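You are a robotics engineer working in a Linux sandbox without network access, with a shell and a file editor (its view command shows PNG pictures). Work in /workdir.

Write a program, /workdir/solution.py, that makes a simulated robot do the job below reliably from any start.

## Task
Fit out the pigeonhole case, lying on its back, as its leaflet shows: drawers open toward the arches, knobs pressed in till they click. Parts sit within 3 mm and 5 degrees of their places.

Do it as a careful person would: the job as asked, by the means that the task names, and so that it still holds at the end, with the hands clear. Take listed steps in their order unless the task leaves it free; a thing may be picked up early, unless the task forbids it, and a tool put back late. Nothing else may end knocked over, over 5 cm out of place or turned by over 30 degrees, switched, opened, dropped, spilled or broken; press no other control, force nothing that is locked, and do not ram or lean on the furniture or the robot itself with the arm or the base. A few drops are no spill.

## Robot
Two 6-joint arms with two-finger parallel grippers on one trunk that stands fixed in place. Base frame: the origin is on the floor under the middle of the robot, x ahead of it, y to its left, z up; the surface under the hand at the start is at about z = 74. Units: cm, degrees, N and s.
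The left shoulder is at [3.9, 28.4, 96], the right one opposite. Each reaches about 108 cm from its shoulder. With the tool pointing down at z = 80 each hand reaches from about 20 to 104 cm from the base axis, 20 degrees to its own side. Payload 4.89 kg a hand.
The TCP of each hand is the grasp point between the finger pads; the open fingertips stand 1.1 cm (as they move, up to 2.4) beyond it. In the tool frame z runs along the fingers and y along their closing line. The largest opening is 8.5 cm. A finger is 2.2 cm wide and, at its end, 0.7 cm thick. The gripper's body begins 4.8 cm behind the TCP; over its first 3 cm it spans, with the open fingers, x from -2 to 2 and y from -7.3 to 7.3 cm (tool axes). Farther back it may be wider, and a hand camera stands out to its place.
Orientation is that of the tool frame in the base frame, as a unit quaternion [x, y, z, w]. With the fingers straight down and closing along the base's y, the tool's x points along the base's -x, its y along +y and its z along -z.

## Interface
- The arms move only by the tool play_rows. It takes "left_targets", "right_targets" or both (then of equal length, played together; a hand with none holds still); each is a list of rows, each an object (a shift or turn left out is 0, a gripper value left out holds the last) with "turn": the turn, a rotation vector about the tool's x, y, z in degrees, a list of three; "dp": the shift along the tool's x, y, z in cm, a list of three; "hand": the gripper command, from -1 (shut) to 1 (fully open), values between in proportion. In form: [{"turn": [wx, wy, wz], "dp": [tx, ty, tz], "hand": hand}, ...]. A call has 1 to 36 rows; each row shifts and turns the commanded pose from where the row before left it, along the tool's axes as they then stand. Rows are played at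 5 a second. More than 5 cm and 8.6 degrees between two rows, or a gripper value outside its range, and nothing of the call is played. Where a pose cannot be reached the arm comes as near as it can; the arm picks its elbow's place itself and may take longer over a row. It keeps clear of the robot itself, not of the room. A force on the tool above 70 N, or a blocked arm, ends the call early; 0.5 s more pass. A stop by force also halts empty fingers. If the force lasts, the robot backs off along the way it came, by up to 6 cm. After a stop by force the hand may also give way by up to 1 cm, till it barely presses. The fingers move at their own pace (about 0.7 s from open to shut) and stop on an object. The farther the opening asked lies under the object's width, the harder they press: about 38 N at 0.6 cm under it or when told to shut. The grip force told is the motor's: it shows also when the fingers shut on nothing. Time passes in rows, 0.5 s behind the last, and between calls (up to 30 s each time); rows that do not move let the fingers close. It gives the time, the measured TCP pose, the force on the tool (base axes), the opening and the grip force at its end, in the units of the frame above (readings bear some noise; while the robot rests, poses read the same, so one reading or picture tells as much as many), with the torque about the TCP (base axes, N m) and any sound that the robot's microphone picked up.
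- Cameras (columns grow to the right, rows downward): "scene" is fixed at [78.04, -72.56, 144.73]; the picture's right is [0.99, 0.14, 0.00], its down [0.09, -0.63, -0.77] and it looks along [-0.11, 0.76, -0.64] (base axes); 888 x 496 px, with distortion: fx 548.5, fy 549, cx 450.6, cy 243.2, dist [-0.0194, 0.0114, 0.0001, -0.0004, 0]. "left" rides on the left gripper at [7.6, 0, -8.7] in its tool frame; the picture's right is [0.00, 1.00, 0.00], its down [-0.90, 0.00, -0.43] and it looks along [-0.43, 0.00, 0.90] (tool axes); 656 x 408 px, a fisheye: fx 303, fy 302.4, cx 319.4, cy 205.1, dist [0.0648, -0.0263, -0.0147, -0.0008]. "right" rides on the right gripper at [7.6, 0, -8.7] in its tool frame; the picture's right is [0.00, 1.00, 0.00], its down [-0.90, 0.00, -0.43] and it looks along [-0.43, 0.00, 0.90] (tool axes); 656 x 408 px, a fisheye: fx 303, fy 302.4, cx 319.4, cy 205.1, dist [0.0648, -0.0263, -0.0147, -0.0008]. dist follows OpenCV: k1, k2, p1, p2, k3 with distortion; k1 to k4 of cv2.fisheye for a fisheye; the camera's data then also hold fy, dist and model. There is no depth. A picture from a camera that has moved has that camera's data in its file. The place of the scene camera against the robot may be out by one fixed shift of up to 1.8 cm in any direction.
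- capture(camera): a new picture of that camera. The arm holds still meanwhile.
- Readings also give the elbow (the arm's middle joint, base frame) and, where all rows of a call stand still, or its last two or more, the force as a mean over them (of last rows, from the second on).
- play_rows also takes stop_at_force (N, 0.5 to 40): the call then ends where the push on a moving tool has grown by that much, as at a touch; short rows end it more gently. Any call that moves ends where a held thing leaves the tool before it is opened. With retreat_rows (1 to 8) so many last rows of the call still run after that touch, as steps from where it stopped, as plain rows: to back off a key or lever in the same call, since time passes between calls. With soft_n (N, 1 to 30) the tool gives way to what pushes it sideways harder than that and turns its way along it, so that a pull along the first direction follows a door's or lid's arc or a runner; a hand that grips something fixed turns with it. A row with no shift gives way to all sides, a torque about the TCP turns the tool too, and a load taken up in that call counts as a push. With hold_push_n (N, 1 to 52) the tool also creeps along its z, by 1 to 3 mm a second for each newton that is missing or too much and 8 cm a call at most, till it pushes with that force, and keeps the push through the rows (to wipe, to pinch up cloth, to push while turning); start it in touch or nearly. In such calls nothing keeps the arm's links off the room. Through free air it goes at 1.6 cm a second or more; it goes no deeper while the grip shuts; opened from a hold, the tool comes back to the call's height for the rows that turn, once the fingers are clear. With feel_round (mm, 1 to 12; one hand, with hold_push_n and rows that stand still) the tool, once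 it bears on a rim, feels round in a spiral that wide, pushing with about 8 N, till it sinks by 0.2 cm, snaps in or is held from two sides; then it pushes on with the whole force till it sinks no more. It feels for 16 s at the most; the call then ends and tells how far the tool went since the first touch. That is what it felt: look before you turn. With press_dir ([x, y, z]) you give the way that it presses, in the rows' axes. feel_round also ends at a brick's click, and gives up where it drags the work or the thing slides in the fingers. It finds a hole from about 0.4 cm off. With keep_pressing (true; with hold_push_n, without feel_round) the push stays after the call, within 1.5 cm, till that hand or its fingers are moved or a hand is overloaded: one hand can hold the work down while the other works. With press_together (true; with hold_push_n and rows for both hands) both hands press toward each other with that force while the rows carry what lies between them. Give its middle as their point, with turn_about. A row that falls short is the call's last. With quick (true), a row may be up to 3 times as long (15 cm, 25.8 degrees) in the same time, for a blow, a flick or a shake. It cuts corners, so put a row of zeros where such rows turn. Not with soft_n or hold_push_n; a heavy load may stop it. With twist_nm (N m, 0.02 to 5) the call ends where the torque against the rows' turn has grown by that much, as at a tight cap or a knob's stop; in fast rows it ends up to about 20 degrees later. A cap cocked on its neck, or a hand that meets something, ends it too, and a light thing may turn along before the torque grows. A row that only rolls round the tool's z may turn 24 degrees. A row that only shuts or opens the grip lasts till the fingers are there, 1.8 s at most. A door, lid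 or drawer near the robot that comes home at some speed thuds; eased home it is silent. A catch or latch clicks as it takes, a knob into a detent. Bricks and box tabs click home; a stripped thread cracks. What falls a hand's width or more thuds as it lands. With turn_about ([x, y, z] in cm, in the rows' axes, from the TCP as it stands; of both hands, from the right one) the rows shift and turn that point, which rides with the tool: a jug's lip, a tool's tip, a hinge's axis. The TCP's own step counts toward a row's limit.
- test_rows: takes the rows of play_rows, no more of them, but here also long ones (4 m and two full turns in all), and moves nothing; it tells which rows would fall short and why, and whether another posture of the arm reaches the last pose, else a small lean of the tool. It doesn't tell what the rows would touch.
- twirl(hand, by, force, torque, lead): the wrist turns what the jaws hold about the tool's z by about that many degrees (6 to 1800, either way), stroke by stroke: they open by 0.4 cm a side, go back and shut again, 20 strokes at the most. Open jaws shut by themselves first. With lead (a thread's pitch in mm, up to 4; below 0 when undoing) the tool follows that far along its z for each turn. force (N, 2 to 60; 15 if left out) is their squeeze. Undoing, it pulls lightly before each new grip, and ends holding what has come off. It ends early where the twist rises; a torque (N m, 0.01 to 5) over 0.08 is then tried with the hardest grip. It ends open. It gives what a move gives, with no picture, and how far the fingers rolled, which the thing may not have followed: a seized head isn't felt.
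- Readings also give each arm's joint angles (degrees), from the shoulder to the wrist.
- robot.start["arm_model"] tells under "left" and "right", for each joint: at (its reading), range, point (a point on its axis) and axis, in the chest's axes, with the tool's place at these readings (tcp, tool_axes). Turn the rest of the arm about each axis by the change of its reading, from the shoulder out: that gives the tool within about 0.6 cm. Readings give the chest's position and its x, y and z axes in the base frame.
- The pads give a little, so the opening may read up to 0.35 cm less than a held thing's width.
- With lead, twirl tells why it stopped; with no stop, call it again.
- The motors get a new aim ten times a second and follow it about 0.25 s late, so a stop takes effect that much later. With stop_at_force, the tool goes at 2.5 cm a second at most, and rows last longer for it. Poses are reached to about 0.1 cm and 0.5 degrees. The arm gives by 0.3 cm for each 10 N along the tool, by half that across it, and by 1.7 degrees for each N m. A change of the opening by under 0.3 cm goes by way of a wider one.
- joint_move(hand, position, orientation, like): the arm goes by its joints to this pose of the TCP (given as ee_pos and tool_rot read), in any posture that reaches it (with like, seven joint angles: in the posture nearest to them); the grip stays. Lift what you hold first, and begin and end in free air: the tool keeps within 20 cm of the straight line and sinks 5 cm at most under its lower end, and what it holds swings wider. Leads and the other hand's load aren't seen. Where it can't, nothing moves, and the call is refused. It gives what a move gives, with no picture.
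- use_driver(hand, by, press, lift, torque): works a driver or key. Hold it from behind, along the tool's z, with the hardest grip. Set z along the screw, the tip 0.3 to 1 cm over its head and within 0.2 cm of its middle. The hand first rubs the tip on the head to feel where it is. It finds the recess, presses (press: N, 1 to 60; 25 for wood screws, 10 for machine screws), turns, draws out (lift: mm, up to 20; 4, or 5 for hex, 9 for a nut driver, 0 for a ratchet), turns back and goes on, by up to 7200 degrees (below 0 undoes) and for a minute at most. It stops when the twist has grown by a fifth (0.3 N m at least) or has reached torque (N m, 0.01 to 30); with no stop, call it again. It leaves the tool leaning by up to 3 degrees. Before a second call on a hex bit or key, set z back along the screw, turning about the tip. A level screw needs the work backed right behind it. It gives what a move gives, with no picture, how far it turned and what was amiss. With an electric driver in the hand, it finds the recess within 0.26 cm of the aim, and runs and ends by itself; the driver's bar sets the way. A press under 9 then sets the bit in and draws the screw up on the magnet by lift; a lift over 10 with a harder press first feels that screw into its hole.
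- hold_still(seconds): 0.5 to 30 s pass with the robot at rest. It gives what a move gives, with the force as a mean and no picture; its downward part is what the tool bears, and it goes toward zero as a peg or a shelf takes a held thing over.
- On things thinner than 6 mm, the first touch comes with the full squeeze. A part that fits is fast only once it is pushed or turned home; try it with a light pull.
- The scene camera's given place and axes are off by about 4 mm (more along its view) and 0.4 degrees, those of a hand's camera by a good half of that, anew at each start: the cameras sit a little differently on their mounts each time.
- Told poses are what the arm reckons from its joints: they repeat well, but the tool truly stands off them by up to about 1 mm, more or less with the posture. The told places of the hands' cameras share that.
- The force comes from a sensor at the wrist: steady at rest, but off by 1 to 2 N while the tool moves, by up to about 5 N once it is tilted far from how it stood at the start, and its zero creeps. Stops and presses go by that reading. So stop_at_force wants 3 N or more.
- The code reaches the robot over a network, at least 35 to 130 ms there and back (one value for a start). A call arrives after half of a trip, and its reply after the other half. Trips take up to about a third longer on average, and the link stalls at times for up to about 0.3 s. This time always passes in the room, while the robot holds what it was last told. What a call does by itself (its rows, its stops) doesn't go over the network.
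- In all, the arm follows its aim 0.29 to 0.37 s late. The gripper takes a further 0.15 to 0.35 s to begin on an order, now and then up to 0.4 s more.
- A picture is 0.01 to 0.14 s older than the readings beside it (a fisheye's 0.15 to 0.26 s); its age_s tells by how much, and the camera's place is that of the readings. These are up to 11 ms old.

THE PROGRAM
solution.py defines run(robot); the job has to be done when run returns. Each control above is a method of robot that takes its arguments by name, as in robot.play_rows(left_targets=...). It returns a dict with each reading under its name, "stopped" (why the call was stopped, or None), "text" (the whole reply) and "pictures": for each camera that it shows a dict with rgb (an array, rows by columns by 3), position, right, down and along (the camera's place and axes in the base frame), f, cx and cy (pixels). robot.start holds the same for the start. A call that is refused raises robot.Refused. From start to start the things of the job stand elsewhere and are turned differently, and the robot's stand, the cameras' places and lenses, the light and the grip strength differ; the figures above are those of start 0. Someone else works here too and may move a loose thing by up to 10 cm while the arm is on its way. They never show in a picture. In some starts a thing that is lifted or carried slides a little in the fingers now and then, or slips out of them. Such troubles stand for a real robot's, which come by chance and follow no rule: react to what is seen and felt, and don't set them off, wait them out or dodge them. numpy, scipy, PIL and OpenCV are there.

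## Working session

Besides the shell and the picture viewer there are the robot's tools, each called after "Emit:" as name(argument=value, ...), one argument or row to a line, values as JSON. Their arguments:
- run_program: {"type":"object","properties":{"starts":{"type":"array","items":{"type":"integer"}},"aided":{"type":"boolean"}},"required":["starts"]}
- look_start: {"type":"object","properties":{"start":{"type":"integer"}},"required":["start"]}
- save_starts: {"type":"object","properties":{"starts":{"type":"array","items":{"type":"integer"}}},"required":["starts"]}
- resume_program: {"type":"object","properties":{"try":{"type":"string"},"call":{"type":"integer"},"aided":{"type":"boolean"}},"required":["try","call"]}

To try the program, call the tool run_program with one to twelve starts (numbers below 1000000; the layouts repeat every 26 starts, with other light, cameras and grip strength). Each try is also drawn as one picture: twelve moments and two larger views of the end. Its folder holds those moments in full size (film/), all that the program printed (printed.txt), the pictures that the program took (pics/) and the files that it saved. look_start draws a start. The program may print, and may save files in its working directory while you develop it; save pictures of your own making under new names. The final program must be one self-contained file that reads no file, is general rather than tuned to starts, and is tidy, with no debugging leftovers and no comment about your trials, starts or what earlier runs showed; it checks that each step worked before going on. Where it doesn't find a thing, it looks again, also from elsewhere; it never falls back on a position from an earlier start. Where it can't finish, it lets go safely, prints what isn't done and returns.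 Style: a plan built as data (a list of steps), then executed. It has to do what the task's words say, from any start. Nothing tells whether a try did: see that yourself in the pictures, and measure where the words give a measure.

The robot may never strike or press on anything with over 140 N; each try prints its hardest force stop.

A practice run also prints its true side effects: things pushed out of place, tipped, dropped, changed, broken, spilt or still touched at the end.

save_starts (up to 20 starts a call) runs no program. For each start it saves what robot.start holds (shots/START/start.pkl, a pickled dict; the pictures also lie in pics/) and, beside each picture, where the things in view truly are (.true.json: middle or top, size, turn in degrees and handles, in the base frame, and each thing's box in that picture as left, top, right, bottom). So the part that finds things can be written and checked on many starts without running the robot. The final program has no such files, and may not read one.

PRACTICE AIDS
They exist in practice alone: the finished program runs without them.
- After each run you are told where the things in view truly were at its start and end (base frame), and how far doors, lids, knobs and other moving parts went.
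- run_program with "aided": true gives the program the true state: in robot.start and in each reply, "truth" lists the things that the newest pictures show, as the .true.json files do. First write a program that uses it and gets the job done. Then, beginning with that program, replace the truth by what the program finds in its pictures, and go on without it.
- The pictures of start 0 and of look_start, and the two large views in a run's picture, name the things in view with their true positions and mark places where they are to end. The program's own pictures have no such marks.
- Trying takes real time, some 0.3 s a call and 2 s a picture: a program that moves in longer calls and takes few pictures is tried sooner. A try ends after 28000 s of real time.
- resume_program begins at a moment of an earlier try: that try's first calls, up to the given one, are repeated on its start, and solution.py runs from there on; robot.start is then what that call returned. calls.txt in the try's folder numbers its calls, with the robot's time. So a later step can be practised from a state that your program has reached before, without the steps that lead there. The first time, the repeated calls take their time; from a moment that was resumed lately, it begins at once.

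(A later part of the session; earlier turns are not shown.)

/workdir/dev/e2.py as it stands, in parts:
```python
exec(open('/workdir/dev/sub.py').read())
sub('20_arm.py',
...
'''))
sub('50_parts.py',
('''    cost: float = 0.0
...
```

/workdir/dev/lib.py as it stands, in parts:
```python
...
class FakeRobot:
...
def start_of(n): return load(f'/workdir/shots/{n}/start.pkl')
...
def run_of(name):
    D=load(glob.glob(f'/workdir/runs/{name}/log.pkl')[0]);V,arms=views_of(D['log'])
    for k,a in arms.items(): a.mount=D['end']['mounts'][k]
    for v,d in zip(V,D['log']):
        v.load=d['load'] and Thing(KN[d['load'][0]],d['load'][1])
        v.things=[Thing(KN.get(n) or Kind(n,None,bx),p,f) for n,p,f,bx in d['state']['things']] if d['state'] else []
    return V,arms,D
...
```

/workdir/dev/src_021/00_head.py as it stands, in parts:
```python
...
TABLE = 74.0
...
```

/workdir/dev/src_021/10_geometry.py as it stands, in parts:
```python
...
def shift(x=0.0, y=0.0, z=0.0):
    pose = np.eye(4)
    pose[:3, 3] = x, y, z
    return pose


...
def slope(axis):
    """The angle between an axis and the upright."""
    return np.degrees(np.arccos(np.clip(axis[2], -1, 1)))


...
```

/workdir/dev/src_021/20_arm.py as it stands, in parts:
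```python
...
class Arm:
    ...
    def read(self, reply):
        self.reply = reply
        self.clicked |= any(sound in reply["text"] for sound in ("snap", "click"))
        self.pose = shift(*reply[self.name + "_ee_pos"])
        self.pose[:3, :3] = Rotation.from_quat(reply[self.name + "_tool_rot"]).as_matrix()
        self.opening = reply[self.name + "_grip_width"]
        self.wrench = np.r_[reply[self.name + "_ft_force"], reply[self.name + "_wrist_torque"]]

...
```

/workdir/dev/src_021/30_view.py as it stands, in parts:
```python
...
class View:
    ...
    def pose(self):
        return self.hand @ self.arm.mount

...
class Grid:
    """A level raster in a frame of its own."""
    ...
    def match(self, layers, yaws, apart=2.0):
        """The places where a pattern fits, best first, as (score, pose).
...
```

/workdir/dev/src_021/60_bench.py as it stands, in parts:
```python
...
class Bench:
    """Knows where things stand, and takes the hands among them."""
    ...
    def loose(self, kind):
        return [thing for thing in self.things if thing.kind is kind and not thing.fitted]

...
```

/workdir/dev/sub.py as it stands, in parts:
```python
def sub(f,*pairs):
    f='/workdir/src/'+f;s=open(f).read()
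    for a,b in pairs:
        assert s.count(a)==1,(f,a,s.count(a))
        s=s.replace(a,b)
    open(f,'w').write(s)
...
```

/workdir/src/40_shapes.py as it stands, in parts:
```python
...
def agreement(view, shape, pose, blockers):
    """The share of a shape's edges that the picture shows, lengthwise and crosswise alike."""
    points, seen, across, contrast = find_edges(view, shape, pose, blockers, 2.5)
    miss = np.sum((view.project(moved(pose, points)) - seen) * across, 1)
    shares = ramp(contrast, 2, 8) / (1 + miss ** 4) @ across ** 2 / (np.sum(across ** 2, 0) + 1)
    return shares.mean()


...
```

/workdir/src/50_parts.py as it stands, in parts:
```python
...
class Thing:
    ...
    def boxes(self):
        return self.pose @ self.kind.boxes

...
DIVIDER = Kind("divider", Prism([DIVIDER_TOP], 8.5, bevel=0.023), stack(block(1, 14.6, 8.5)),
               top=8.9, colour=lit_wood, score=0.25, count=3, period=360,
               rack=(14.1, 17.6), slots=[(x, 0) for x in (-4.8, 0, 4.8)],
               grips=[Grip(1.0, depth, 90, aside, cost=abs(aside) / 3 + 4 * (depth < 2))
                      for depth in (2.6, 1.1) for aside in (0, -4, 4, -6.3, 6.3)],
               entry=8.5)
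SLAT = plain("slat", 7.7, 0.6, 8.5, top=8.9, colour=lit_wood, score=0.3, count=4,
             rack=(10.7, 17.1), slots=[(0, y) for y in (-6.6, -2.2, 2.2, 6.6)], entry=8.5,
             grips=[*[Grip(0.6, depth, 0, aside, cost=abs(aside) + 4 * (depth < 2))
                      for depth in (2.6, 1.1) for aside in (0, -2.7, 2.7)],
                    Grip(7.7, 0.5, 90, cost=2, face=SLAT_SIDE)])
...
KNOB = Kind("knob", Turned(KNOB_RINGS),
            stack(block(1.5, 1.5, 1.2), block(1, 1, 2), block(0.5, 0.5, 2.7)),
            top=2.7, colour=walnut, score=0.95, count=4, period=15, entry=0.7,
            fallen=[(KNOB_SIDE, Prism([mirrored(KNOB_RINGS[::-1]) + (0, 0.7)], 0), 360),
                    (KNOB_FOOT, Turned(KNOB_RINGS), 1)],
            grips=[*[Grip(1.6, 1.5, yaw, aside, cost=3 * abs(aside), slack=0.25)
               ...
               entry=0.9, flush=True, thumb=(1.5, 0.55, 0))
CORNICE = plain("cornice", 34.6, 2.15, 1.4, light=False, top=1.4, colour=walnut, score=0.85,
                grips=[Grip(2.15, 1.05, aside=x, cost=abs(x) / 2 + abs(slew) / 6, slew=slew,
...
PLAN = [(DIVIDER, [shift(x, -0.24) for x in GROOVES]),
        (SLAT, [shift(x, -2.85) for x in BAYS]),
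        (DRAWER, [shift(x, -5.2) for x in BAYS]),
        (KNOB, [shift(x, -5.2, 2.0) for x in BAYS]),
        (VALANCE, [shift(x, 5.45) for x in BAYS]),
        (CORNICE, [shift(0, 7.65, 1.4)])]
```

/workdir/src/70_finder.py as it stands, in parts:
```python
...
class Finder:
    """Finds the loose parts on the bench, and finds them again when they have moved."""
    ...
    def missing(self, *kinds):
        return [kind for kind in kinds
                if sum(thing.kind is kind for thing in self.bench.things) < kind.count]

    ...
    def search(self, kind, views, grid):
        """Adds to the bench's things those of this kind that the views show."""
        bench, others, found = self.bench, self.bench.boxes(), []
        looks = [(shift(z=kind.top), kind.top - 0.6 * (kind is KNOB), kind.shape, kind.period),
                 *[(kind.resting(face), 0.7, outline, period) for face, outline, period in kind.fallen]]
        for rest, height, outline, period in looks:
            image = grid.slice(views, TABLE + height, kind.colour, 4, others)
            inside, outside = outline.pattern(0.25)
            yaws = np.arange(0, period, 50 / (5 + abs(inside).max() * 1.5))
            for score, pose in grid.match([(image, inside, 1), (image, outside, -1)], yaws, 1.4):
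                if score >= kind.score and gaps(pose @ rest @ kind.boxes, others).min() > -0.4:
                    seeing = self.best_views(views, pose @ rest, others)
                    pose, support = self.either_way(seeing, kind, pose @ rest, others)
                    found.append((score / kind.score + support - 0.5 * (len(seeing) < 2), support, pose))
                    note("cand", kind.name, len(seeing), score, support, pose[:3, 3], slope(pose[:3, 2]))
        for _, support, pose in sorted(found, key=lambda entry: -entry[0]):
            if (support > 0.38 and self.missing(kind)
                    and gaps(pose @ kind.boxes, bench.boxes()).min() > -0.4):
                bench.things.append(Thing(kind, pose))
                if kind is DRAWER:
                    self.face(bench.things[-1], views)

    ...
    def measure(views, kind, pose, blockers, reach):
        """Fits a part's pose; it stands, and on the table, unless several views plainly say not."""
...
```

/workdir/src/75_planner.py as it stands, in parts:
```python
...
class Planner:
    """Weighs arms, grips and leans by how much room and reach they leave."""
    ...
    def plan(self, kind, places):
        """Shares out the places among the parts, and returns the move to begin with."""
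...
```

```bash
cd /workdir; export OMP_NUM_THREADS=1; cat >> dev/lib.py <<'E'

def bench_at(name,i):
    """bench as it was at view i of a run"""
    V,arms,D=run_of(name);n=int(name.split('start')[1]);st=D['log'][i]['state']
    b=Bench(FakeRobot(start_of(n%26)));b.arms=[arms['left'],arms['right']]
    b.table,b.length,b.room,b.unknown=st['table'],st['length'],st['room'],st['unknown']
    b.calibrated=list(b.arms);b.active=arms[st['active']];b.things=V[i].things;b.case=b.things[0]
    first=[v for v in V if v.tag.startswith('pick')][0]
    for k in (DIVIDER,SLAT): b.slots[k]=[t.pose for t in first.things if t.kind is k]
    return b,V
E
cat > dev/t68.py <<'E'
exec(open('/workdir/dev/lib.py').read())
def note(*a): print(*a)
for a,z in((105,109),(111,114),(121,124)):
    b,V=bench_at('021_start49',a);F=Finder(b)
    F.search(KNOB,V[a:z],Grid(shift(97,-1,TABLE),(-35,35),(-35,35),.2))
    print([(t.pose[:3,3],round(t.tilt)) for t in b.loose(KNOB)])
part=b.loose(KNOB)[-1];others=b.boxes(part)
for ids in([109],[109,110],[124],[124,125]):
    p,s=F.measure([V[i] for i in ids],KNOB,part.pose,others,6);print(ids,s,p[:3,3],agreement(V[ids[-1]],KNOB.shape,p,others))
P=Planner(b);places=list(dict(PLAN)[KNOB]);T=time.time()
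for leg in range(7):
    if not b.loose(KNOB): break
    m=P.plan(KNOB,places);home=m.place is not None;g=m.grip
    print(f' [t{m.part.tilt:.0f} {m.arm.name[0]} G{g.width},{g.depth},{g.aside} tool {slope(-(m.part.pose@m.hold)[:3,2]):.0f}/{slope(-(m.goal@m.hold)[:3,2]):.0f} c{m.cost:.0f} p{m.proud}]'+('' if home else '>'),m.goal[:3,3],round(time.time()-T))
    b.things.remove(m.part);b.things.append(Thing(KNOB,m.goal,home));b.active=m.arm
    places=[p for p in places if p is not m.place]
E
python dev/t68.py
```

```text
cand knob 4 1.3828702 0.48623853211009177 [99.79 -2.56 76.7 ] 0.0
cand knob 1 1.09533 0.2982456140350877 [ 70.6  -13.41  76.7 ] 0.0
cand knob 2 1.0535132 0.4117647058823529 [ 69.16 -19.45  76.7 ] 0.0
cand knob 2 0.99391 0.38144329896907214 [ 67.18 -18.89  76.7 ] 0.0
cand knob 4 1.225489 0.5808080808080808 [99.6  -2.71 74.96] 78.79649088636273
cand knob 4 1.6055963 0.9444444444444444 [100.18  -2.34  73.96] 179.45255314043462
[(array([ 76.81, -10.55,  76.7 ]), 0), (array([103.94,  -3.11,  76.7 ]), 0), (array([ 64.11, -10.99,  74.9 ]), 80), (array([100.18,  -2.34,  73.96]), 179)]
cand knob 3 1.4979448 0.5163934426229508 [99.9  -2.58 76.7 ] 0.0
cand knob 1 1.290001 0.7078651685393258 [ 65.97 -11.74  76.7 ] 0.0
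cand knob 1 1.2134038 0.4430379746835443 [ 75.16 -15.92  76.7 ] 0.0
cand knob 1 1.0461266 0.3958333333333333 [64.   -6.45 76.7 ] 0.0
cand knob 1 1.0357345 0.36363636363636365 [ 72.   -15.37  76.7 ] 0.0
cand knob 1 0.98530686 0.4842105263157895 [ 68.84 -10.48  76.7 ] 0.0
cand knob 3 1.1192304 0.6019417475728155 [99.59 -2.39 74.89] 78.97548396753284
cand knob 3 1.7417855 0.9467213114754098 [100.24  -2.32  74.03] 179.24116908013656
[(array([ 76.81, -10.55,  76.7 ]), 0), (array([103.94,  -3.11,  76.7 ]), 0), (array([ 64.11, -10.99,  74.9 ]), 80), (array([100.24,  -2.32,  74.03]), 179)]
cand knob 3 1.559523 0.5637860082304527 [99.91 -2.55 76.7 ] 0.0
cand knob 1 1.2733496 0.6588235294117647 [ 65.92 -11.76  76.7 ] 0.0
cand knob 1 1.2092478 0.55 [ 75.51 -16.06  76.7 ] 0.0
cand knob 1 1.0517912 0.37209302325581395 [ 72.5  -15.29  76.7 ] 0.0
cand knob 1 1.0449754 0.42105263157894735 [63.99 -6.44 76.7 ] 0.0
cand knob 1 0.99336815 0.375 [ 68.78 -10.59  76.7 ] 0.0
cand knob 3 1.1254048 0.6282894736842105 [99.85 -2.83 74.89] 78.93576450786078
cand knob 3 1.717662 0.9715447154471545 [100.27  -2.34  74.04] 179.1739838738033
[(array([ 76.81, -10.55,  76.7 ]), 0), (array([103.94,  -3.11,  76.7 ]), 0), (array([ 64.11, -10.99,  74.9 ]), 80), (array([100.27,  -2.34,  74.04]), 179)]
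[109] 1.0 [100.34  -2.3   73.99] 0.9623434214979396
[109, 110] 0.8532608695652174 [100.32  -2.26  74.  ] 0.8711097661840961
[124] 1.0 [100.25  -2.3   74.06] 0.9586629838584402
[124, 125] 1.0 [100.25  -2.29  74.17] 0.9509155240277454
 [t179 r G1.6,2.55,0.0 tool 30/50 c6 p0]> [51.22 -0.28 74.74] 121
 [t0 r G1.6,1.5,0.45 tool 20/20 c5 p0] [55.91 14.33 85.3 ] 129
 [t0 r G1.6,1.5,0 tool 40/40 c5 p0] [61.72  8.55 85.3 ] 132
 [t100 r G1.6,1.47,0.3 tool 41/59 c5 p0] [73.34 -3.03 85.3 ] 134
 [t80 r G2.15,1.47,0 tool 1/1 c2 p0]> [54.   -3.16 74.95] 155
 [t80 r G1.6,1.47,0.3 tool 21/59 c4 p0] [67.53  2.76 85.3 ] 156
```

```bash
cd /workdir; cat > dev/t69.py <<'E'
import re,glob,sys,collections
for kind,count in(('knob',4),('valance',4),('cornice',1),('knob holder',1),('drawer',4)):
  print(kind)
  for f in sorted(glob.glob(f'/workdir/runs/{sys.argv[1]}*/notes.txt')):
    G=collections.OrderedDict()
    for l in open(f):
        m=re.match(r'\d+s c\d+ v(\d+) cand '+kind+r' ([\d.]+) ([\d.]+) ([\d.]+) \[',l)
        if m: G.setdefault(m.group(1),[]).append((float(m.group(3)),float(m.group(4))))
    print('  ',f.split('/')[-2][9:],' | '.join(f'v{v} '+' '.join(f'{a:.1f}/{b:.2f}'.replace('0.','.') for a,b in sorted(c,key=lambda c:-sum(c))[:count+2 if k==0 else 2]) for k,(v,c) in enumerate(G.items()))[:170])
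E
python dev/t69.py 021
```

```text
knob
   26 v26 1.8/.93 1.7/.95 1.6/.94 1.6/.92 1.1/.62
   27 v27 1.9/.87 1.7/.92 1.7/.94 1.7/.90 1.1/.49
   29 v27 1.8/.96 1.7/.97 1.7/.94 1.7/.91 1.0/.42
   31 v27 1.8/.98 1.7/.95 1.6/.97 1.4/.86 1.0/.51
   36 v23 1.9/.92 1.8/.92 1.8/.94 1.8/.92 1.0/.40
   39 v21 1.8/.99 1.7/1.00 1.6/.94 1.4/.81
   40 v27 1.8/.94 1.7/.87 1.8/.73 1.6/.78 1.0/.50
   42 v26 1.8/1.00 1.8/.99 1.8/.94 1.7/.90
   44 v28 1.7/.98 1.7/.91 1.7/.94 1.3/.79
   46 v26 1.9/.99 1.9/.90 1.7/.97 1.7/.96
   49 v26 1.7/.92 1.7/.86 1.6/.84 1.4/.68 1.1/.70 1.0/.52 | v108 1.4/.48 1.2/.58 | v113 1.5/.51 1.2/.78 | v118 1.5/.56 1.2/.69 | v123 1.5/.57 1.2/.66
   50 v23 1.8/.99 1.8/.94 1.6/1.00 1.5/.94 1.0/.57 1.0/.42
valance
   26 v26 1.7/.79 1.7/.71 1.5/.72 1.4/.73
   27 v27 1.8/.77 1.8/.79 1.6/.77 1.6/.60
   29 v27 1.8/.76 1.7/.74 1.6/.79 1.5/.82
   31 v27 1.8/.84 1.8/.82 1.7/.81 1.7/.74
   36 v23 1.7/.87 1.6/.89 1.6/.77 1.5/.68
   39 v21 1.7/.80 1.6/.88 1.5/.81 1.4/.73 | v130 1.7/.82
   40 v27 1.7/.85 1.5/.78 1.4/.73 1.2/.74 | v143 1.8/.79
   42 v26 1.6/.82 1.7/.77 1.5/.85 1.4/.77
   44 v28 1.5/.84 1.5/.82 1.5/.81 1.4/.73 | v129 1.9/.81
   46 v26 1.7/.82 1.7/.76 1.6/.83 1.4/.85
   49 v26 1.7/.72 1.5/.74 1.4/.64 1.4/.66
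   50 v23 1.7/.79 1.6/.87 1.5/.83 1.6/.71 | v143 1.9/.85
cornice
   26 v26 1.2/.99
   27 v27 1.1/.81
   29 v27 1.3/.96 1.1/.88 1.1/.86 | v150 1.7/.95
   31 v27 1.2/.87
   36 v23 1.7/.87
   39 v21 1.4/.92
   40 v27 .9/.66
   42 v26 1.1/.94
   44 v28 1.2/.97
   46 v26 1.2/.98
   49 v26 .9/.75
   50 v23 1.8/.96 1.6/.89 1.6/.82
knob holder
   26 v26 .5/.81
   27 v27 .5/.73
   29 v27 .5/.81
   31 v27 .5/.82
   36 v23 .5/.76
   39 v21 .5/.79
   40 v27 .5/.64
   42 v26 .6/.77
   44 v28 .5/.91
   46 v26 .5/.77
   49 v26 .5/.62
   50 v23 .5/.76
drawer
   26 v26 .6/.91 .6/.88 .5/.96 .4/.72
   27 v26 .6/.87 .6/.71 .6/.77 .5/.86
   29 v27 .6/.89 .6/.75 .5/.78 .5/.67
   31 v27 .6/.86 .5/.90 .5/.86 .4/.89
   36 v21 .6/.83 .6/.85 .5/.82 .6/.75
   39 v21 .5/.89 .6/.74 .6/.76 .6/.78
   40 v26 .7/.84 .5/.81 .6/.75 .5/.77
   42 v26 .7/.89 .6/.94 .6/.84 .5/.83
   44 v27 .7/.79 .6/.86 .5/.78 .6/.73
   46 v26 .6/.85 .6/.82 .6/.77 .4/.84
   49 v26 .6/.90 .6/.82 .6/.77 .4/.89
   50 v21 .6/.94 .6/.89 .7/.73 .5/.87
```

```bash
cd /workdir; export OMP_NUM_THREADS=1; cat > dev/e3.py <<'E'
exec(open('/workdir/dev/sub.py').read())
sub('70_finder.py',
('''        for _, support, pose in sorted(found, key=lambda entry: -entry[0]):
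            if (support > 0.38 and self.missing(kind)
''','''        for merit, support, pose in sorted(found, key=lambda entry: -entry[0]):
            if (merit > 1.75 and support > 0.45 and self.missing(kind)
'''))
sub('50_parts.py',('colour=walnut, score=0.85,','colour=walnut, score=0.7,'))
E
python dev/e3.py; cat dev/mk.sh; sh dev/mk.sh; python -c "
import ast;ast.parse(open('solution.py').read())"; cp -r src dev/src_022; (timeout 500 python dev/t27.py 4 12 19 > /tmp/a.txt & timeout 500 python dev/t27.py 7 22 25 > /tmp/b.txt; wait); cat /tmp/a.txt /tmp/b.txt
```

```text
cd /workdir && cat src/*.py dev/hook.py > solution.py && python -m py_compile solution.py && (python -m pyflakes solution.py 2>/dev/null; true)
4: DIV l l l SLA r r10 r-20(5) l40(6) DRA l l l l KNO l r r40(4) rLw> r-30a0.3L(4) VAL r r r r COR r-30(3) 57s
12: DIV l l l SLA r r r10 l-20(4) DRA l l l l KNO l r l-30a0.45(8) l-20a0.5Lw(6)> l20a0.3L(4) VAL l l r r-10 COR r40(4) 41s
19: DIV l l l SLA r r r r10 DRA r r r r KNO r r r-10 r40a0.3L(4) VAL r r r r-10 COR r30(3) 11s
7: DIV r r r SLA r r r r DRA r r r r KNO r ra0.45 r20a-0.45(4) ra0.45(6) VAL r20 r20(3) r(4) rw> r COR r 35s
22: DIV l l l SLA r r r r-20(3) DRA r r r r KNO r r r10 rLw(3)> r20a0.3L(4) VAL l l r10 r20w> l COR r> l 58s
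Traceback (most recent call last):
  File "/workdir/dev/t27.py", line 13, in <module>
    b=world(n);P=Planner(b);o=f'{n}:';T=time.time()
  File "/workdir/dev/t27.py", line 4, in world
    b=bench_of(n);b.things=[];b.unknown=stack();r=0;b.active=b.arms[0]
  File "<string>", line 47, in bench_of
  File "<string>", line 45, in survey_of
IndexError: list index out of range
```

Emit:
run_program(
  starts=[27,49,28,30,32,33,35,38,45,48,51,34],
  aided=true,
)

```text
start 27: the program ran to its end; ended at 1867 s after 1157 calls; force stops 0; side effects: none; picture: runs/022_start27/film.png
truly, at the start (base frame, cm): pigeonhole case middle [72.0, 5.8, 79.2], turned -45.0 degrees; grooved divider middle [49.0, 29.9, 78.6], turned -45.0 degrees; grooved divider middle [52.4, 26.5, 78.6], turned -45.0 degrees; grooved divider middle [55.8, 23.1, 78.6], turned -45.0 degrees; shelf slat middle [86.8, -16.5, 78.6], turned -45.0 degrees; stamp drawer middle [34.2, 12.1, 78.2], turned -36.0 degrees; arched valance middle [61.0, -14.6, 74.4], turned -9.0 degrees; shelf slat middle [89.9, -13.4, 78.6], turned -45.0 degrees; stamp drawer middle [43.1, 15.4, 78.2], turned 167.0 degrees; arched valance middle [56.9, -0.9, 74.4], turned 99.0 degrees; shelf slat middle [93.0, -10.3, 78.6], turned -45.0 degrees; stamp drawer middle [45.1, 4.5, 78.2], turned 137.0 degrees; arched valance middle [65.2, -9.0, 74.4], turned -42.0 degrees; shelf slat middle [96.1, -7.1, 78.6], turned -45.0 degrees; stamp drawer middle [78.6, 20.1, 78.2], turned -28.0 degrees; arched valance middle [74.6, -14.7, 74.4], turned -24.0 degrees
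truly, at the end (base frame, cm): pigeonhole case middle [72.0, 5.8, 79.2], turned -45.0 degrees; grooved divider middle [66.1, 11.5, 79.0], turned -45.0 degrees; grooved divider middle [71.9, 5.7, 79.0], turned -45.0 degrees; grooved divider middle [77.6, -0.2, 79.0], turned -45.0 degrees; shelf slat middle [61.3, 12.5, 79.0], turned -45.0 degrees; stamp drawer middle [71.1, -0.8, 79.0], turned -45.0 degrees; arched valance middle [78.7, 6.7, 82.8], turned -45.0 degrees; shelf slat middle [67.1, 6.7, 79.0], turned -45.0 degrees; stamp drawer middle [65.4, 5.0, 79.0], turned -44.0 degrees; arched valance middle [72.9, 12.6, 82.8], turned -45.0 degrees; shelf slat middle [72.9, 0.9, 79.0], turned -46.0 degrees; stamp drawer middle [59.6, 10.8, 79.0], turned -45.0 degrees; arched valance middle [67.1, 18.4, 82.8], turned -46.0 degrees; shelf slat middle [78.6, -4.9, 79.0], turned -45.0 degrees; stamp drawer middle [77.0, -6.5, 79.0], turned -45.0 degrees; arched valance middle [84.5, 0.9, 82.8], turned -44.0 degrees

start 49: the program ran to its end; ended at 2093 s after 1282 calls; force stops 0; side effects: none; picture: runs/022_start49/film.png
truly, at the start (base frame, cm): pigeonhole case middle [68.4, 9.3, 79.2], turned -45.0 degrees; grooved divider middle [45.5, 33.4, 78.6], turned -45.0 degrees; grooved divider middle [48.9, 30.1, 78.6], turned -45.0 degrees; grooved divider middle [52.3, 26.7, 78.6], turned -45.0 degrees; shelf slat middle [83.2, -12.9, 78.6], turned -45.0 degrees; stamp drawer middle [37.5, 15.0, 78.2], turned 125.0 degrees; arched valance middle [60.0, -11.9, 74.4], turned -22.0 degrees; shelf slat middle [86.3, -9.8, 78.6], turned -45.0 degrees; stamp drawer middle [33.6, 24.1, 78.2], turned 65.0 degrees; arched valance middle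 [65.5, -20.2, 74.4], turned -28.0 degrees; shelf slat middle [89.4, -6.7, 78.6], turned -45.0 degrees; stamp drawer middle [44.2, 5.9, 78.2], turned 113.0 degrees; arched valance middle [65.0, -6.8, 74.4], turned -41.0 degrees; shelf slat middle [92.6, -3.6, 78.6], turned -45.0 degrees; stamp drawer middle [55.5, -2.1, 78.2], turned 133.0 degrees; arched valance middle [71.4, -15.0, 74.4], turned 3.0 degrees
truly, at the end (base frame, cm): pigeonhole case middle [68.4, 9.3, 79.2], turned -45.0 degrees; grooved divider middle [62.5, 15.0, 79.0], turned -45.0 degrees; grooved divider middle [68.3, 9.2, 79.0], turned -45.0 degrees; grooved divider middle [74.1, 3.3, 79.0], turned -45.0 degrees; shelf slat middle [57.7, 16.0, 79.0], turned -45.0 degrees; stamp drawer middle [56.0, 14.4, 79.0], turned -45.0 degrees; arched valance middle [69.4, 16.1, 82.8], turned -45.0 degrees; shelf slat middle [63.5, 10.2, 79.0], turned -45.0 degrees; stamp drawer middle [73.4, -3.1, 79.0], turned -45.0 degrees; arched valance middle [81.0, 4.5, 82.8], turned -45.0 degrees; shelf slat middle [69.3, 4.4, 79.0], turned -46.0 degrees; stamp drawer middle [67.7, 2.9, 79.0], turned -46.0 degrees; arched valance middle [63.6, 21.9, 82.8], turned -45.0 degrees; shelf slat middle [75.1, -1.4, 79.0], turned -44.0 degrees; stamp drawer middle [61.8, 8.6, 79.0], turned -45.0 degrees; arched valance middle [75.2, 10.3, 82.8], turned -46.0 degrees

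start 28: the program ran to its end; ended at 1899 s after 1209 calls; force stops 0; side effects: none; picture: runs/022_start28/film.png
truly, at the start (base frame, cm): pigeonhole case middle [68.4, 23.5, 79.2], turned -45.0 degrees; grooved divider middle [45.5, 47.6, 78.6], turned -45.0 degrees; grooved divider middle [48.9, 44.2, 78.6], turned -45.0 degrees; grooved divider middle [52.3, 40.8, 78.6], turned -45.0 degrees; shelf slat middle [83.2, 1.2, 78.6], turned -45.0 degrees; stamp drawer middle [37.3, 36.4, 78.2], turned 73.0 degrees; arched valance middle [58.5, 3.5, 74.4], turned -4.0 degrees; shelf slat middle [86.3, 4.3, 78.6], turned -45.0 degrees; stamp drawer middle [35.0, 26.7, 78.2], turned -37.0 degrees; arched valance middle [68.8, -5.2, 74.4], turned -46.0 degrees; shelf slat middle [89.4, 7.4, 78.6], turned -45.0 degrees; stamp drawer middle [44.1, 29.2, 78.2], turned 122.0 degrees; arched valance middle [64.1, 7.8, 74.4], turned -37.0 degrees; shelf slat middle [92.6, 10.5, 78.6], turned -45.0 degrees; stamp drawer middle [47.4, 17.3, 78.2], turned 7.0 degrees; arched valance middle [73.1, 0.2, 74.4], turned -42.0 degrees
truly, at the end (base frame, cm): pigeonhole case middle [68.4, 23.5, 79.2], turned -45.0 degrees; grooved divider middle [62.5, 29.2, 79.0], turned -45.0 degrees; grooved divider middle [68.3, 23.3, 79.0], turned -45.0 degrees; grooved divider middle [74.1, 17.5, 79.0], turned -45.0 degrees; shelf slat middle [57.7, 30.1, 79.0], turned -45.0 degrees; stamp drawer middle [73.6, 11.2, 79.0], turned -45.0 degrees; arched valance middle [81.0, 18.6, 82.8], turned -44.0 degrees; shelf slat middle [63.5, 24.3, 79.0], turned -46.0 degrees; stamp drawer middle [61.9, 22.6, 79.0], turned -45.0 degrees; arched valance middle [75.2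, 24.4, 82.8], turned -45.0 degrees; shelf slat middle [69.2, 18.5, 79.0], turned -45.0 degrees; stamp drawer middle [56.1, 28.5, 79.0], turned -45.0 degrees; arched valance middle [63.6, 36.0, 82.8], turned -46.0 degrees; shelf slat middle [75.1, 12.8, 79.0], turned -45.0 degrees; stamp drawer middle [67.7, 16.8, 79.0], turned -45.0 degrees; arched valance middle [69.3, 30.2, 82.8], turned -45.0 degrees

start 30: the program ran to its end; ended at 1072 s after 586 calls; force stops 0; side effects: none; picture: runs/022_start30/film.png
truly, at the start (base frame, cm): pigeonhole case middle [74.6, 12.0, 79.2], turned 154.0 degrees; grooved divider middle [49.0, 29.9, 78.6], turned -45.0 degrees; grooved divider middle [52.4, 26.5, 78.6], turned -45.0 degrees; grooved divider middle [55.8, 23.1, 78.6], turned -45.0 degrees; shelf slat middle [86.8, -16.5, 78.6], turned -45.0 degrees; stamp drawer middle [38.5, 9.9, 78.2], turned -53.0 degrees; arched valance middle [63.5, -14.3, 74.4], turned -17.0 degrees; shelf slat middle [89.9, -13.4, 78.6], turned -45.0 degrees; stamp drawer middle [39.3, 18.1, 78.2], turned 140.0 degrees; arched valance middle [70.6, -22.0, 74.4], turned -28.0 degrees; shelf slat middle [93.0, -10.3, 78.6], turned -45.0 degrees; stamp drawer middle [54.1, -8.4, 78.2], turned 110.0 degrees; arched valance middle [47.7, 6.6, 74.4], turned 42.0 degrees; shelf slat middle [96.1, -7.1, 78.6], turned -45.0 degrees; stamp drawer middle [59.0, -0.8, 78.2], turned 6.0 degrees; arched valance middle [76.4, -17.3, 74.4], turned -28.0 degrees
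truly, at the end (base frame, cm): pigeonhole case middle [74.6, 12.0, 79.2], turned 154.0 degrees; grooved divider middle [67.3, 15.9, 79.0], turned 154.0 degrees; grooved divider middle [82.0, 8.4, 79.0], turned 154.0 degrees; grooved divider middle [74.6, 12.1, 79.0], turned 154.0 degrees; shelf slat middle [64.8, 20.0, 79.0], turned 155.0 degrees; stamp drawer middle [38.5, 9.9, 78.2], turned -53.0 degrees; arched valance middle [63.5, -14.3, 74.4], turned -17.0 degrees; shelf slat middle [86.9, 9.1, 79.0], turned 155.0 degrees; stamp drawer middle [39.3, 18.1, 78.2], turned 140.0 degrees; arched valance middle [70.6, -22.0, 74.4], turned -28.0 degrees; shelf slat middle [72.1, 16.4, 79.0], turned -28.0 degrees; stamp drawer middle [54.1, -8.4, 78.2], turned 110.0 degrees; arched valance middle [47.7, 6.6, 74.4], turned 42.0 degrees; shelf slat middle [79.5, 12.7, 79.0], turned -26.0 degrees; stamp drawer middle [59.0, -0.8, 78.2], turned 6.0 degrees; arched valance middle [76.4, -17.3, 74.4], turned -28.0 degrees
Stopped: no slat can be taken to its place.  Not fitted: 1 x slat, 4 x drawer, 4 x knob, 4 x valance, 1 x cornice

start 32: the program ran to its end; ended at 1862 s after 1163 calls; force stops 0; side effects: none; picture: runs/022_start32/film.png
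truly, at the start (base frame, cm): pigeonhole case middle [60.0, -51.8, 79.2], turned -90.0 degrees; grooved divider middle [60.8, -18.5, 78.6], turned -90.0 degrees; grooved divider middle [60.8, -23.3, 78.6], turned -90.0 degrees; grooved divider middle [60.8, -28.1, 78.6], turned -90.0 degrees; shelf slat middle [54.7, -78.0, 78.6], turned -90.0 degrees; stamp drawer middle [42.7, -32.9, 78.2], turned 44.0 degrees; arched valance middle [43.1, -63.0, 74.4], turned -27.0 degrees; shelf slat middle [59.1, -78.0, 78.6], turned -90.0 degrees; stamp drawer middle [41.1, -19.9, 78.2], turned -147.0 degrees; arched valance middle [43.5, -74.9, 74.4], turned 17.0 degrees; shelf slat middle [63.5, -78.0, 78.6], turned -90.0 degrees; stamp drawer middle [76.6, -33.5, 78.2], turned 99.0 degrees; arched valance middle [42.2, -53.1, 74.4], turned 4.0 degrees; shelf slat middle [67.9, -78.0, 78.6], turned -90.0 degrees; stamp drawer middle [44.1, -42.9, 78.2], turned 165.0 degrees; arched valance middle [53.2, -91.4, 74.4], turned 139.0 degrees
truly, at the end (base frame, cm): pigeonhole case middle [60.0, -51.8, 79.2], turned -90.0 degrees; grooved divider middle [59.9, -43.5, 79.0], turned -90.0 degrees; grooved divider middle [59.8, -51.8, 79.0], turned -90.0 degrees; grooved divider middle [59.8, -60.0, 79.0], turned -90.0 degrees; shelf slat middle [57.2, -39.4, 79.0], turned -90.0 degrees; stamp drawer middle [54.8, -55.9, 79.0], turned -89.0 degrees; arched valance middle [65.4, -55.9, 82.8], turned -90.0 degrees; shelf slat middle [57.2, -47.6, 79.0], turned -90.0 degrees; stamp drawer middle [54.9, -64.1, 79.0], turned -90.0 degrees; arched valance middle [65.5, -64.1, 82.8], turned -89.0 degrees; shelf slat middle [57.2, -55.9, 79.0], turned -90.0 degrees; stamp drawer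 middle [55.0, -39.5, 79.0], turned -90.0 degrees; arched valance middle [65.5, -39.5, 82.8], turned -91.0 degrees; shelf slat middle [57.2, -64.1, 79.0], turned -90.0 degrees; stamp drawer middle [54.8, -47.7, 79.0], turned -90.0 degrees; arched valance middle [65.4, -47.7, 82.8], turned -90.0 degrees

start 33: the program ran to its end; ended at 2071 s after 1325 calls; force stops 0; side effects: none; picture: runs/022_start33/film.png
truly, at the start (base frame, cm): pigeonhole case middle [50.0, -36.8, 79.2], turned -90.0 degrees; grooved divider middle [50.8, -3.5, 78.6], turned -90.0 degrees; grooved divider middle [50.8, -8.3, 78.6], turned -90.0 degrees; grooved divider middle [50.8, -13.1, 78.6], turned -90.0 degrees; shelf slat middle [44.7, -63.0, 78.6], turned -90.0 degrees; stamp drawer middle [30.9, -3.6, 78.2], turned -108.0 degrees; arched valance middle [30.4, -41.6, 74.4], turned 103.0 degrees; shelf slat middle [49.1, -63.0, 78.6], turned -90.0 degrees; stamp drawer middle [62.3, -22.2, 78.2], turned 96.0 degrees; arched valance middle [29.0, -55.8, 74.4], turned -74.0 degrees; shelf slat middle [53.5, -63.0, 78.6], turned -90.0 degrees; stamp drawer middle [29.9, -24.2, 78.2], turned -44.0 degrees; arched valance middle [36.7, -43.6, 74.4], turned -88.0 degrees; shelf slat middle [57.9, -63.0, 78.6], turned -90.0 degrees; stamp drawer middle [36.0, -33.3, 78.2], turned -88.0 degrees; arched valance middle [38.6, -57.6, 74.4], turned 13.0 degrees
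truly, at the end (base frame, cm): pigeonhole case middle [50.0, -36.8, 79.2], turned -90.0 degrees; grooved divider middle [49.8, -28.5, 79.0], turned -90.0 degrees; grooved divider middle [49.7, -36.7, 79.0], turned -90.0 degrees; grooved divider middle [49.7, -45.0, 79.0], turned -90.0 degrees; shelf slat middle [47.1, -24.4, 79.0], turned -90.0 degrees; stamp drawer middle [44.8, -49.0, 79.0], turned -90.0 degrees; arched valance middle [55.3, -40.9, 82.8], turned -90.0 degrees; shelf slat middle [47.1, -32.6, 79.0], turned -90.0 degrees; stamp drawer middle [44.8, -40.8, 79.0], turned -90.0 degrees; arched valance middle [71.0, -40.6, 74.4], turned -88.0 degrees; shelf slat middle [47.0, -40.9, 79.0], turned -90.0 degrees; stamp drawer middle [44.7, -32.7, 79.0], turned -90.0 degrees; arched valance middle [36.7, -43.6, 74.4], turned -88.0 degrees; shelf slat middle [47.1, -49.1, 79.0], turned -89.0 degrees; stamp drawer middle [44.7, -24.5, 79.0], turned -89.0 degrees; arched valance middle [38.6, -57.6, 74.4], turned 13.0 degrees
Stopped: too much went wrong with the valance.  Not fitted: 4 x valance, 1 x cornice

start 35: the program ran to its end; ended at 2032 s after 1286 calls; force stops 0; side effects: none; picture: runs/022_start35/film.png
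truly, at the start (base frame, cm): pigeonhole case middle [68.4, 16.4, 79.2], turned -45.0 degrees; grooved divider middle [45.5, 40.5, 78.6], turned -45.0 degrees; grooved divider middle [48.9, 37.1, 78.6], turned -45.0 degrees; grooved divider middle [52.3, 33.7, 78.6], turned -45.0 degrees; shelf slat middle [83.2, -5.9, 78.6], turned -45.0 degrees; stamp drawer middle [29.4, 26.2, 78.2], turned -104.0 degrees; arched valance middle [39.5, 22.9, 74.4], turned 2.0 degrees; shelf slat middle [86.3, -2.8, 78.6], turned -45.0 degrees; stamp drawer middle [45.5, 15.4, 78.2], turned -40.0 degrees; arched valance middle [70.0, -11.7, 74.4], turned -33.0 degrees; shelf slat middle [89.4, 0.4, 78.6], turned -45.0 degrees; stamp drawer middle [50.9, 1.9, 78.2], turned -58.0 degrees; arched valance middle [64.5, -0.9, 74.4], turned -72.0 degrees; shelf slat middle [92.6, 3.5, 78.6], turned -45.0 degrees; stamp drawer middle [54.2, 11.3, 78.2], turned -42.0 degrees; arched valance middle [107.3, -10.6, 74.4], turned 129.0 degrees
truly, at the end (base frame, cm): pigeonhole case middle [68.4, 16.4, 79.2], turned -45.0 degrees; grooved divider middle [62.5, 22.1, 79.0], turned -45.0 degrees; grooved divider middle [68.3, 16.3, 79.1], turned -45.0 degrees; grooved divider middle [74.1, 10.5, 79.0], turned -45.0 degrees; shelf slat middle [57.7, 23.1, 79.0], turned -46.0 degrees; stamp drawer middle [73.4, 4.0, 79.0], turned -45.0 degrees; arched valance middle [63.6, 28.9, 82.8], turned -46.0 degrees; shelf slat middle [63.5, 17.2, 79.0], turned -45.0 degrees; stamp drawer middle [61.8, 15.7, 79.0], turned -45.0 degrees; arched valance middle [81.0, 11.5, 82.8], turned -44.0 degrees; shelf slat middle [69.3, 11.5, 79.0], turned -45.0 degrees; stamp drawer middle [67.7, 9.8, 79.0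], turned -46.0 degrees; arched valance middle [69.4, 23.2, 82.8], turned -45.0 degrees; shelf slat middle [75.1, 5.7, 79.0], turned -45.0 degrees; stamp drawer middle [56.1, 21.4, 79.0], turned -45.0 degrees; arched valance middle [75.2, 17.4, 82.8], turned -45.0 degrees

start 38: the program ran to its end; ended at 1990 s after 1222 calls; force stops 0; side effects: none; picture: runs/022_start38/film.png
truly, at the start (base frame, cm): pigeonhole case middle [68.4, 9.3, 79.2], turned -45.0 degrees; grooved divider middle [45.5, 33.4, 78.6], turned -45.0 degrees; grooved divider middle [48.9, 30.1, 78.6], turned -45.0 degrees; grooved divider middle [52.3, 26.7, 78.6], turned -45.0 degrees; shelf slat middle [83.2, -12.9, 78.6], turned -45.0 degrees; stamp drawer middle [38.3, 17.9, 78.2], turned 70.0 degrees; arched valance middle [71.6, -13.3, 74.4], turned -15.0 degrees; shelf slat middle [86.3, -9.8, 78.6], turned -45.0 degrees; stamp drawer middle [46.4, 11.5, 78.2], turned 110.0 degrees; arched valance middle [61.5, -16.8, 74.4], turned -40.0 degrees; shelf slat middle [89.4, -6.7, 78.6], turned -45.0 degrees; stamp drawer middle [53.1, -0.3, 78.2], turned -75.0 degrees; arched valance middle [61.4, -6.7, 74.4], turned -46.0 degrees; shelf slat middle [92.6, -3.6, 78.6], turned -45.0 degrees; stamp drawer middle [84.7, 16.3, 78.2], turned 150.0 degrees; arched valance middle [82.2, -19.5, 74.4], turned 135.0 degrees
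truly, at the end (base frame, cm): pigeonhole case middle [68.4, 9.3, 79.2], turned -45.0 degrees; grooved divider middle [62.6, 15.1, 79.0], turned -45.0 degrees; grooved divider middle [68.3, 9.2, 79.0], turned -45.0 degrees; grooved divider middle [74.0, 3.3, 79.0], turned -45.0 degrees; shelf slat middle [57.7, 16.1, 79.0], turned -45.0 degrees; stamp drawer middle [61.9, 8.7, 79.0], turned -45.0 degrees; arched valance middle [69.4, 16.1, 82.8], turned -46.0 degrees; shelf slat middle [63.6, 10.2, 79.0], turned -46.0 degrees; stamp drawer middle [56.0, 14.3, 79.0], turned -45.0 degrees; arched valance middle [81.0, 4.5, 82.8], turned -45.0 degrees; shelf slat middle [69.3, 4.4, 79.0], turned -45.0 degrees; stamp drawer middle [67.6, 2.7, 79.0], turned -45.0 degrees; arched valance middle [63.6, 21.9, 82.8], turned -45.0 degrees; shelf slat middle [75.1, -1.4, 79.0], turned -45.0 degrees; stamp drawer middle [73.4, -3.1, 79.0], turned -45.0 degrees; arched valance middle [75.1, 10.2, 82.8], turned -45.0 degrees

start 45: the program ran to its end; ended at 1993 s after 1172 calls; force stops 0; side effects: none; picture: runs/022_start45/film.png
truly, at the start (base frame, cm): pigeonhole case middle [68.3, -4.7, 79.2], turned -47.0 degrees; grooved divider middle [45.5, 19.3, 78.6], turned -45.0 degrees; grooved divider middle [48.9, 15.9, 78.6], turned -45.0 degrees; grooved divider middle [52.3, 12.5, 78.6], turned -45.0 degrees; shelf slat middle [83.2, -27.1, 78.6], turned -45.0 degrees; stamp drawer middle [30.4, 4.9, 78.2], turned -109.0 degrees; arched valance middle [59.0, -21.4, 74.4], turned -50.0 degrees; shelf slat middle [86.3, -24.0, 78.6], turned -45.0 degrees; stamp drawer middle [38.5, 0.3, 78.2], turned -118.0 degrees; arched valance middle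 [69.8, -35.2, 74.4], turned 62.0 degrees; shelf slat middle [89.4, -20.9, 78.6], turned -45.0 degrees; stamp drawer middle [49.1, -7.6, 78.2], turned -31.0 degrees; arched valance middle [66.5, -21.4, 74.4], turned -45.0 degrees; shelf slat middle [92.6, -17.7, 78.6], turned -45.0 degrees; stamp drawer middle [53.0, -14.8, 78.2], turned -132.0 degrees; arched valance middle [82.5, -48.1, 74.4], turned -35.0 degrees
truly, at the end (base frame, cm): pigeonhole case middle [68.3, -4.7, 79.2], turned -47.0 degrees; grooved divider middle [62.5, 1.1, 79.0], turned -47.0 degrees; grooved divider middle [68.2, -4.8, 79.0], turned -47.0 degrees; grooved divider middle [73.8, -10.8, 79.0], turned -47.0 degrees; shelf slat middle [57.7, 2.3, 79.0], turned -47.0 degrees; stamp drawer middle [72.9, -17.2, 79.0], turned -46.0 degrees; arched valance middle [69.4, 2.0, 82.8], turned -46.0 degrees; shelf slat middle [74.7, -15.6, 79.0], turned -47.0 degrees; stamp drawer middle [56.1, 0.8, 79.0], turned -47.0 degrees; arched valance middle [75.1, -3.9, 82.8], turned -46.0 degrees; shelf slat middle [69.1, -9.6, 79.0], turned 133.0 degrees; stamp drawer middle [61.8, -5.3, 79.0], turned -46.0 degrees; arched valance middle [65.6, -22.2, 75.3], turned -45.0 degrees; shelf slat middle [63.4, -3.7, 79.0], turned 134.0 degrees; stamp drawer middle [67.4, -11.2, 79.0], turned -46.0 degrees; arched valance middle [80.7, -9.9, 82.8], turned -46.0 degrees
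Stopped: no valance was found.  Not fitted: 1 x valance, 1 x cornice

start 48: the program ran to its end; ended at 2016 s after 1253 calls; force stops 0; side effects: none; picture: runs/022_start48/film.png
truly, at the start (base frame, cm): pigeonhole case middle [73.3, 8.8, 79.2], turned -55.0 degrees; grooved divider middle [45.5, 26.4, 78.6], turned -45.0 degrees; grooved divider middle [48.9, 23.0, 78.6], turned -45.0 degrees; grooved divider middle [52.3, 19.6, 78.6], turned -45.0 degrees; shelf slat middle [83.2, -20.0, 78.6], turned -45.0 degrees; stamp drawer middle [43.8, 11.7, 78.2], turned 124.0 degrees; arched valance middle [58.2, -16.3, 74.4], turned -48.0 degrees; shelf slat middle [86.3, -16.9, 78.6], turned -45.0 degrees; stamp drawer middle [38.1, 3.7, 78.2], turned -46.0 degrees; arched valance middle [99.6, -28.1, 74.4], turned 49.0 degrees; shelf slat middle [89.4, -13.8, 78.6], turned -45.0 degrees; stamp drawer middle [46.8, -2.8, 78.2], turned -127.0 degrees; arched valance middle [62.7, -10.9, 74.4], turned -45.0 degrees; shelf slat middle [92.6, -10.7, 78.6], turned -45.0 degrees; stamp drawer middle [54.4, -6.8, 78.2], turned -117.0 degrees; arched valance middle [71.0, -23.5, 74.4], turned 99.0 degrees
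truly, at the end (base frame, cm): pigeonhole case middle [73.3, 8.8, 79.2], turned -55.0 degrees; grooved divider middle [68.3, 15.3, 79.0], turned -55.0 degrees; grooved divider middle [73.1, 8.7, 79.0], turned -55.0 degrees; grooved divider middle [77.8, 1.9, 79.0], turned -55.0 degrees; shelf slat middle [63.9, 17.2, 79.0], turned -56.0 degrees; stamp drawer middle [71.3, 2.4, 79.0], turned -55.0 degrees; arched valance middle [84.8, 1.8, 82.8], turned -55.0 degrees; shelf slat middle [68.6, 10.5, 79.0], turned -54.0 degrees; stamp drawer middle [62.0, 15.9, 79.0], turned -55.0 degrees; arched valance middle [80.0, 8.5, 82.8], turned -55.0 degrees; shelf slat middle [73.3, 3.8, 79.0], turned -56.0 degrees; stamp drawer middle [76.0, -4.4, 79.0], turned -55.0 degrees; arched valance middle [70.7, 21.9, 82.8], turned -56.0 degrees; shelf slat middle [78.0, -3.0, 79.0], turned -55.0 degrees; stamp drawer middle [66.6, 9.1, 79.0], turned -54.0 degrees; arched valance middle [75.4, 15.2, 82.8], turned -55.0 degrees

start 51: the program ran to its end; ended at 1896 s after 1196 calls; force stops 0; side effects: none; picture: runs/022_start51/film.png
truly, at the start (base frame, cm): pigeonhole case middle [50.5, -37.8, 79.2], turned -90.0 degrees; grooved divider middle [50.8, -3.5, 78.6], turned -90.0 degrees; grooved divider middle [50.8, -8.3, 78.6], turned -90.0 degrees; grooved divider middle [50.8, -13.1, 78.6], turned -90.0 degrees; shelf slat middle [44.7, -63.0, 78.6], turned -90.0 degrees; stamp drawer middle [36.8, -4.0, 78.2], turned -71.0 degrees; arched valance middle [32.2, -34.6, 74.4], turned -150.0 degrees; shelf slat middle [49.1, -63.0, 78.6], turned -90.0 degrees; stamp drawer middle [29.8, -13.3, 78.2], turned -90.0 degrees; arched valance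 middle [30.9, -58.2, 74.4], turned -95.0 degrees; shelf slat middle [53.5, -63.0, 78.6], turned -90.0 degrees; stamp drawer middle [34.1, -23.3, 78.2], turned -45.0 degrees; arched valance middle [36.2, -45.0, 74.4], turned -91.0 degrees; shelf slat middle [57.9, -63.0, 78.6], turned -90.0 degrees; stamp drawer middle [29.3, -46.0, 78.2], turned 77.0 degrees; arched valance middle [36.2, -55.8, 74.4], turned -88.0 degrees
truly, at the end (base frame, cm): pigeonhole case middle [50.5, -37.8, 79.2], turned -90.0 degrees; grooved divider middle [50.3, -29.6, 79.0], turned -90.0 degrees; grooved divider middle [50.3, -37.8, 79.0], turned -90.0 degrees; grooved divider middle [50.3, -46.0, 79.0], turned -90.0 degrees; shelf slat middle [47.6, -25.5, 79.0], turned -90.0 degrees; stamp drawer middle [45.3, -41.9, 79.0], turned -89.0 degrees; arched valance middle [56.0, -50.1, 82.8], turned -90.0 degrees; shelf slat middle [47.7, -33.7, 79.0], turned -90.0 degrees; stamp drawer middle [45.2, -25.5, 79.0], turned -89.0 degrees; arched valance middle [55.9, -33.7, 82.8], turned -90.0 degrees; shelf slat middle [47.6, -41.9, 79.0], turned -90.0 degrees; stamp drawer middle [45.3, -33.7, 79.0], turned -89.0 degrees; arched valance middle [55.9, -41.9, 82.8], turned 90.0 degrees; shelf slat middle [47.7, -50.1, 79.0], turned -90.0 degrees; stamp drawer middle [45.3, -50.1, 79.0], turned -90.0 degrees; arched valance middle [55.9, -25.5, 82.8], turned -90.0 degrees

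start 34: the program ran to its end; ended at 1832 s after 1151 calls; force stops 0; side effects: none; picture: runs/022_start34/film.png
truly, at the start (base frame, cm): pigeonhole case middle [69.0, 21.1, 79.2], turned 125.0 degrees; grooved divider middle [45.5, 40.5, 78.6], turned -45.0 degrees; grooved divider middle [48.9, 37.1, 78.6], turned -45.0 degrees; grooved divider middle [52.3, 33.7, 78.6], turned -45.0 degrees; shelf slat middle [83.2, -5.9, 78.6], turned -45.0 degrees; stamp drawer middle [32.9, 24.5, 78.2], turned 97.0 degrees; arched valance middle [48.6, 4.1, 74.4], turned 144.0 degrees; shelf slat middle [86.3, -2.8, 78.6], turned -45.0 degrees; stamp drawer middle [41.1, 17.3, 78.2], turned 40.0 degrees; arched valance middle [58.0, 6.4, 74.4], turned -140.0 degrees; shelf slat middle [89.4, 0.4, 78.6], turned -45.0 degrees; stamp drawer middle [51.9, 12.0, 78.2], turned -104.0 degrees; arched valance middle [63.2, -8.1, 74.4], turned 140.0 degrees; shelf slat middle [92.6, 3.5, 78.6], turned -45.0 degrees; stamp drawer middle [63.2, 1.4, 78.2], turned 141.0 degrees; arched valance middle [70.5, -5.6, 74.4], turned -43.0 degrees
truly, at the end (base frame, cm): pigeonhole case middle [69.0, 21.1, 79.2], turned 125.0 degrees; grooved divider middle [73.8, 14.5, 79.0], turned 125.0 degrees; grooved divider middle [69.1, 21.2, 79.0], turned 125.0 degrees; grooved divider middle [64.4, 27.9, 79.0], turned 125.0 degrees; shelf slat middle [78.4, 12.6, 79.0], turned 125.0 degrees; stamp drawer middle [66.2, 34.1, 79.0], turned 125.0 degrees; arched valance middle [57.4, 28.1, 82.8], turned 125.0 degrees; shelf slat middle [73.6, 19.3, 79.0], turned 125.0 degrees; stamp drawer middle [70.9, 27.4, 79.0], turned 125.0 degrees; arched valance middle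 [66.8, 14.6, 82.8], turned 125.0 degrees; shelf slat middle [68.9, 26.1, 79.0], turned 125.0 degrees; stamp drawer middle [80.2, 13.9, 79.0], turned 125.0 degrees; arched valance middle [71.6, 7.9, 82.8], turned 124.0 degrees; shelf slat middle [64.3, 32.8, 79.0], turned 125.0 degrees; stamp drawer middle [75.6, 20.8, 79.0], turned 125.0 degrees; arched valance middle [62.1, 21.3, 82.8], turned 124.0 degrees
```

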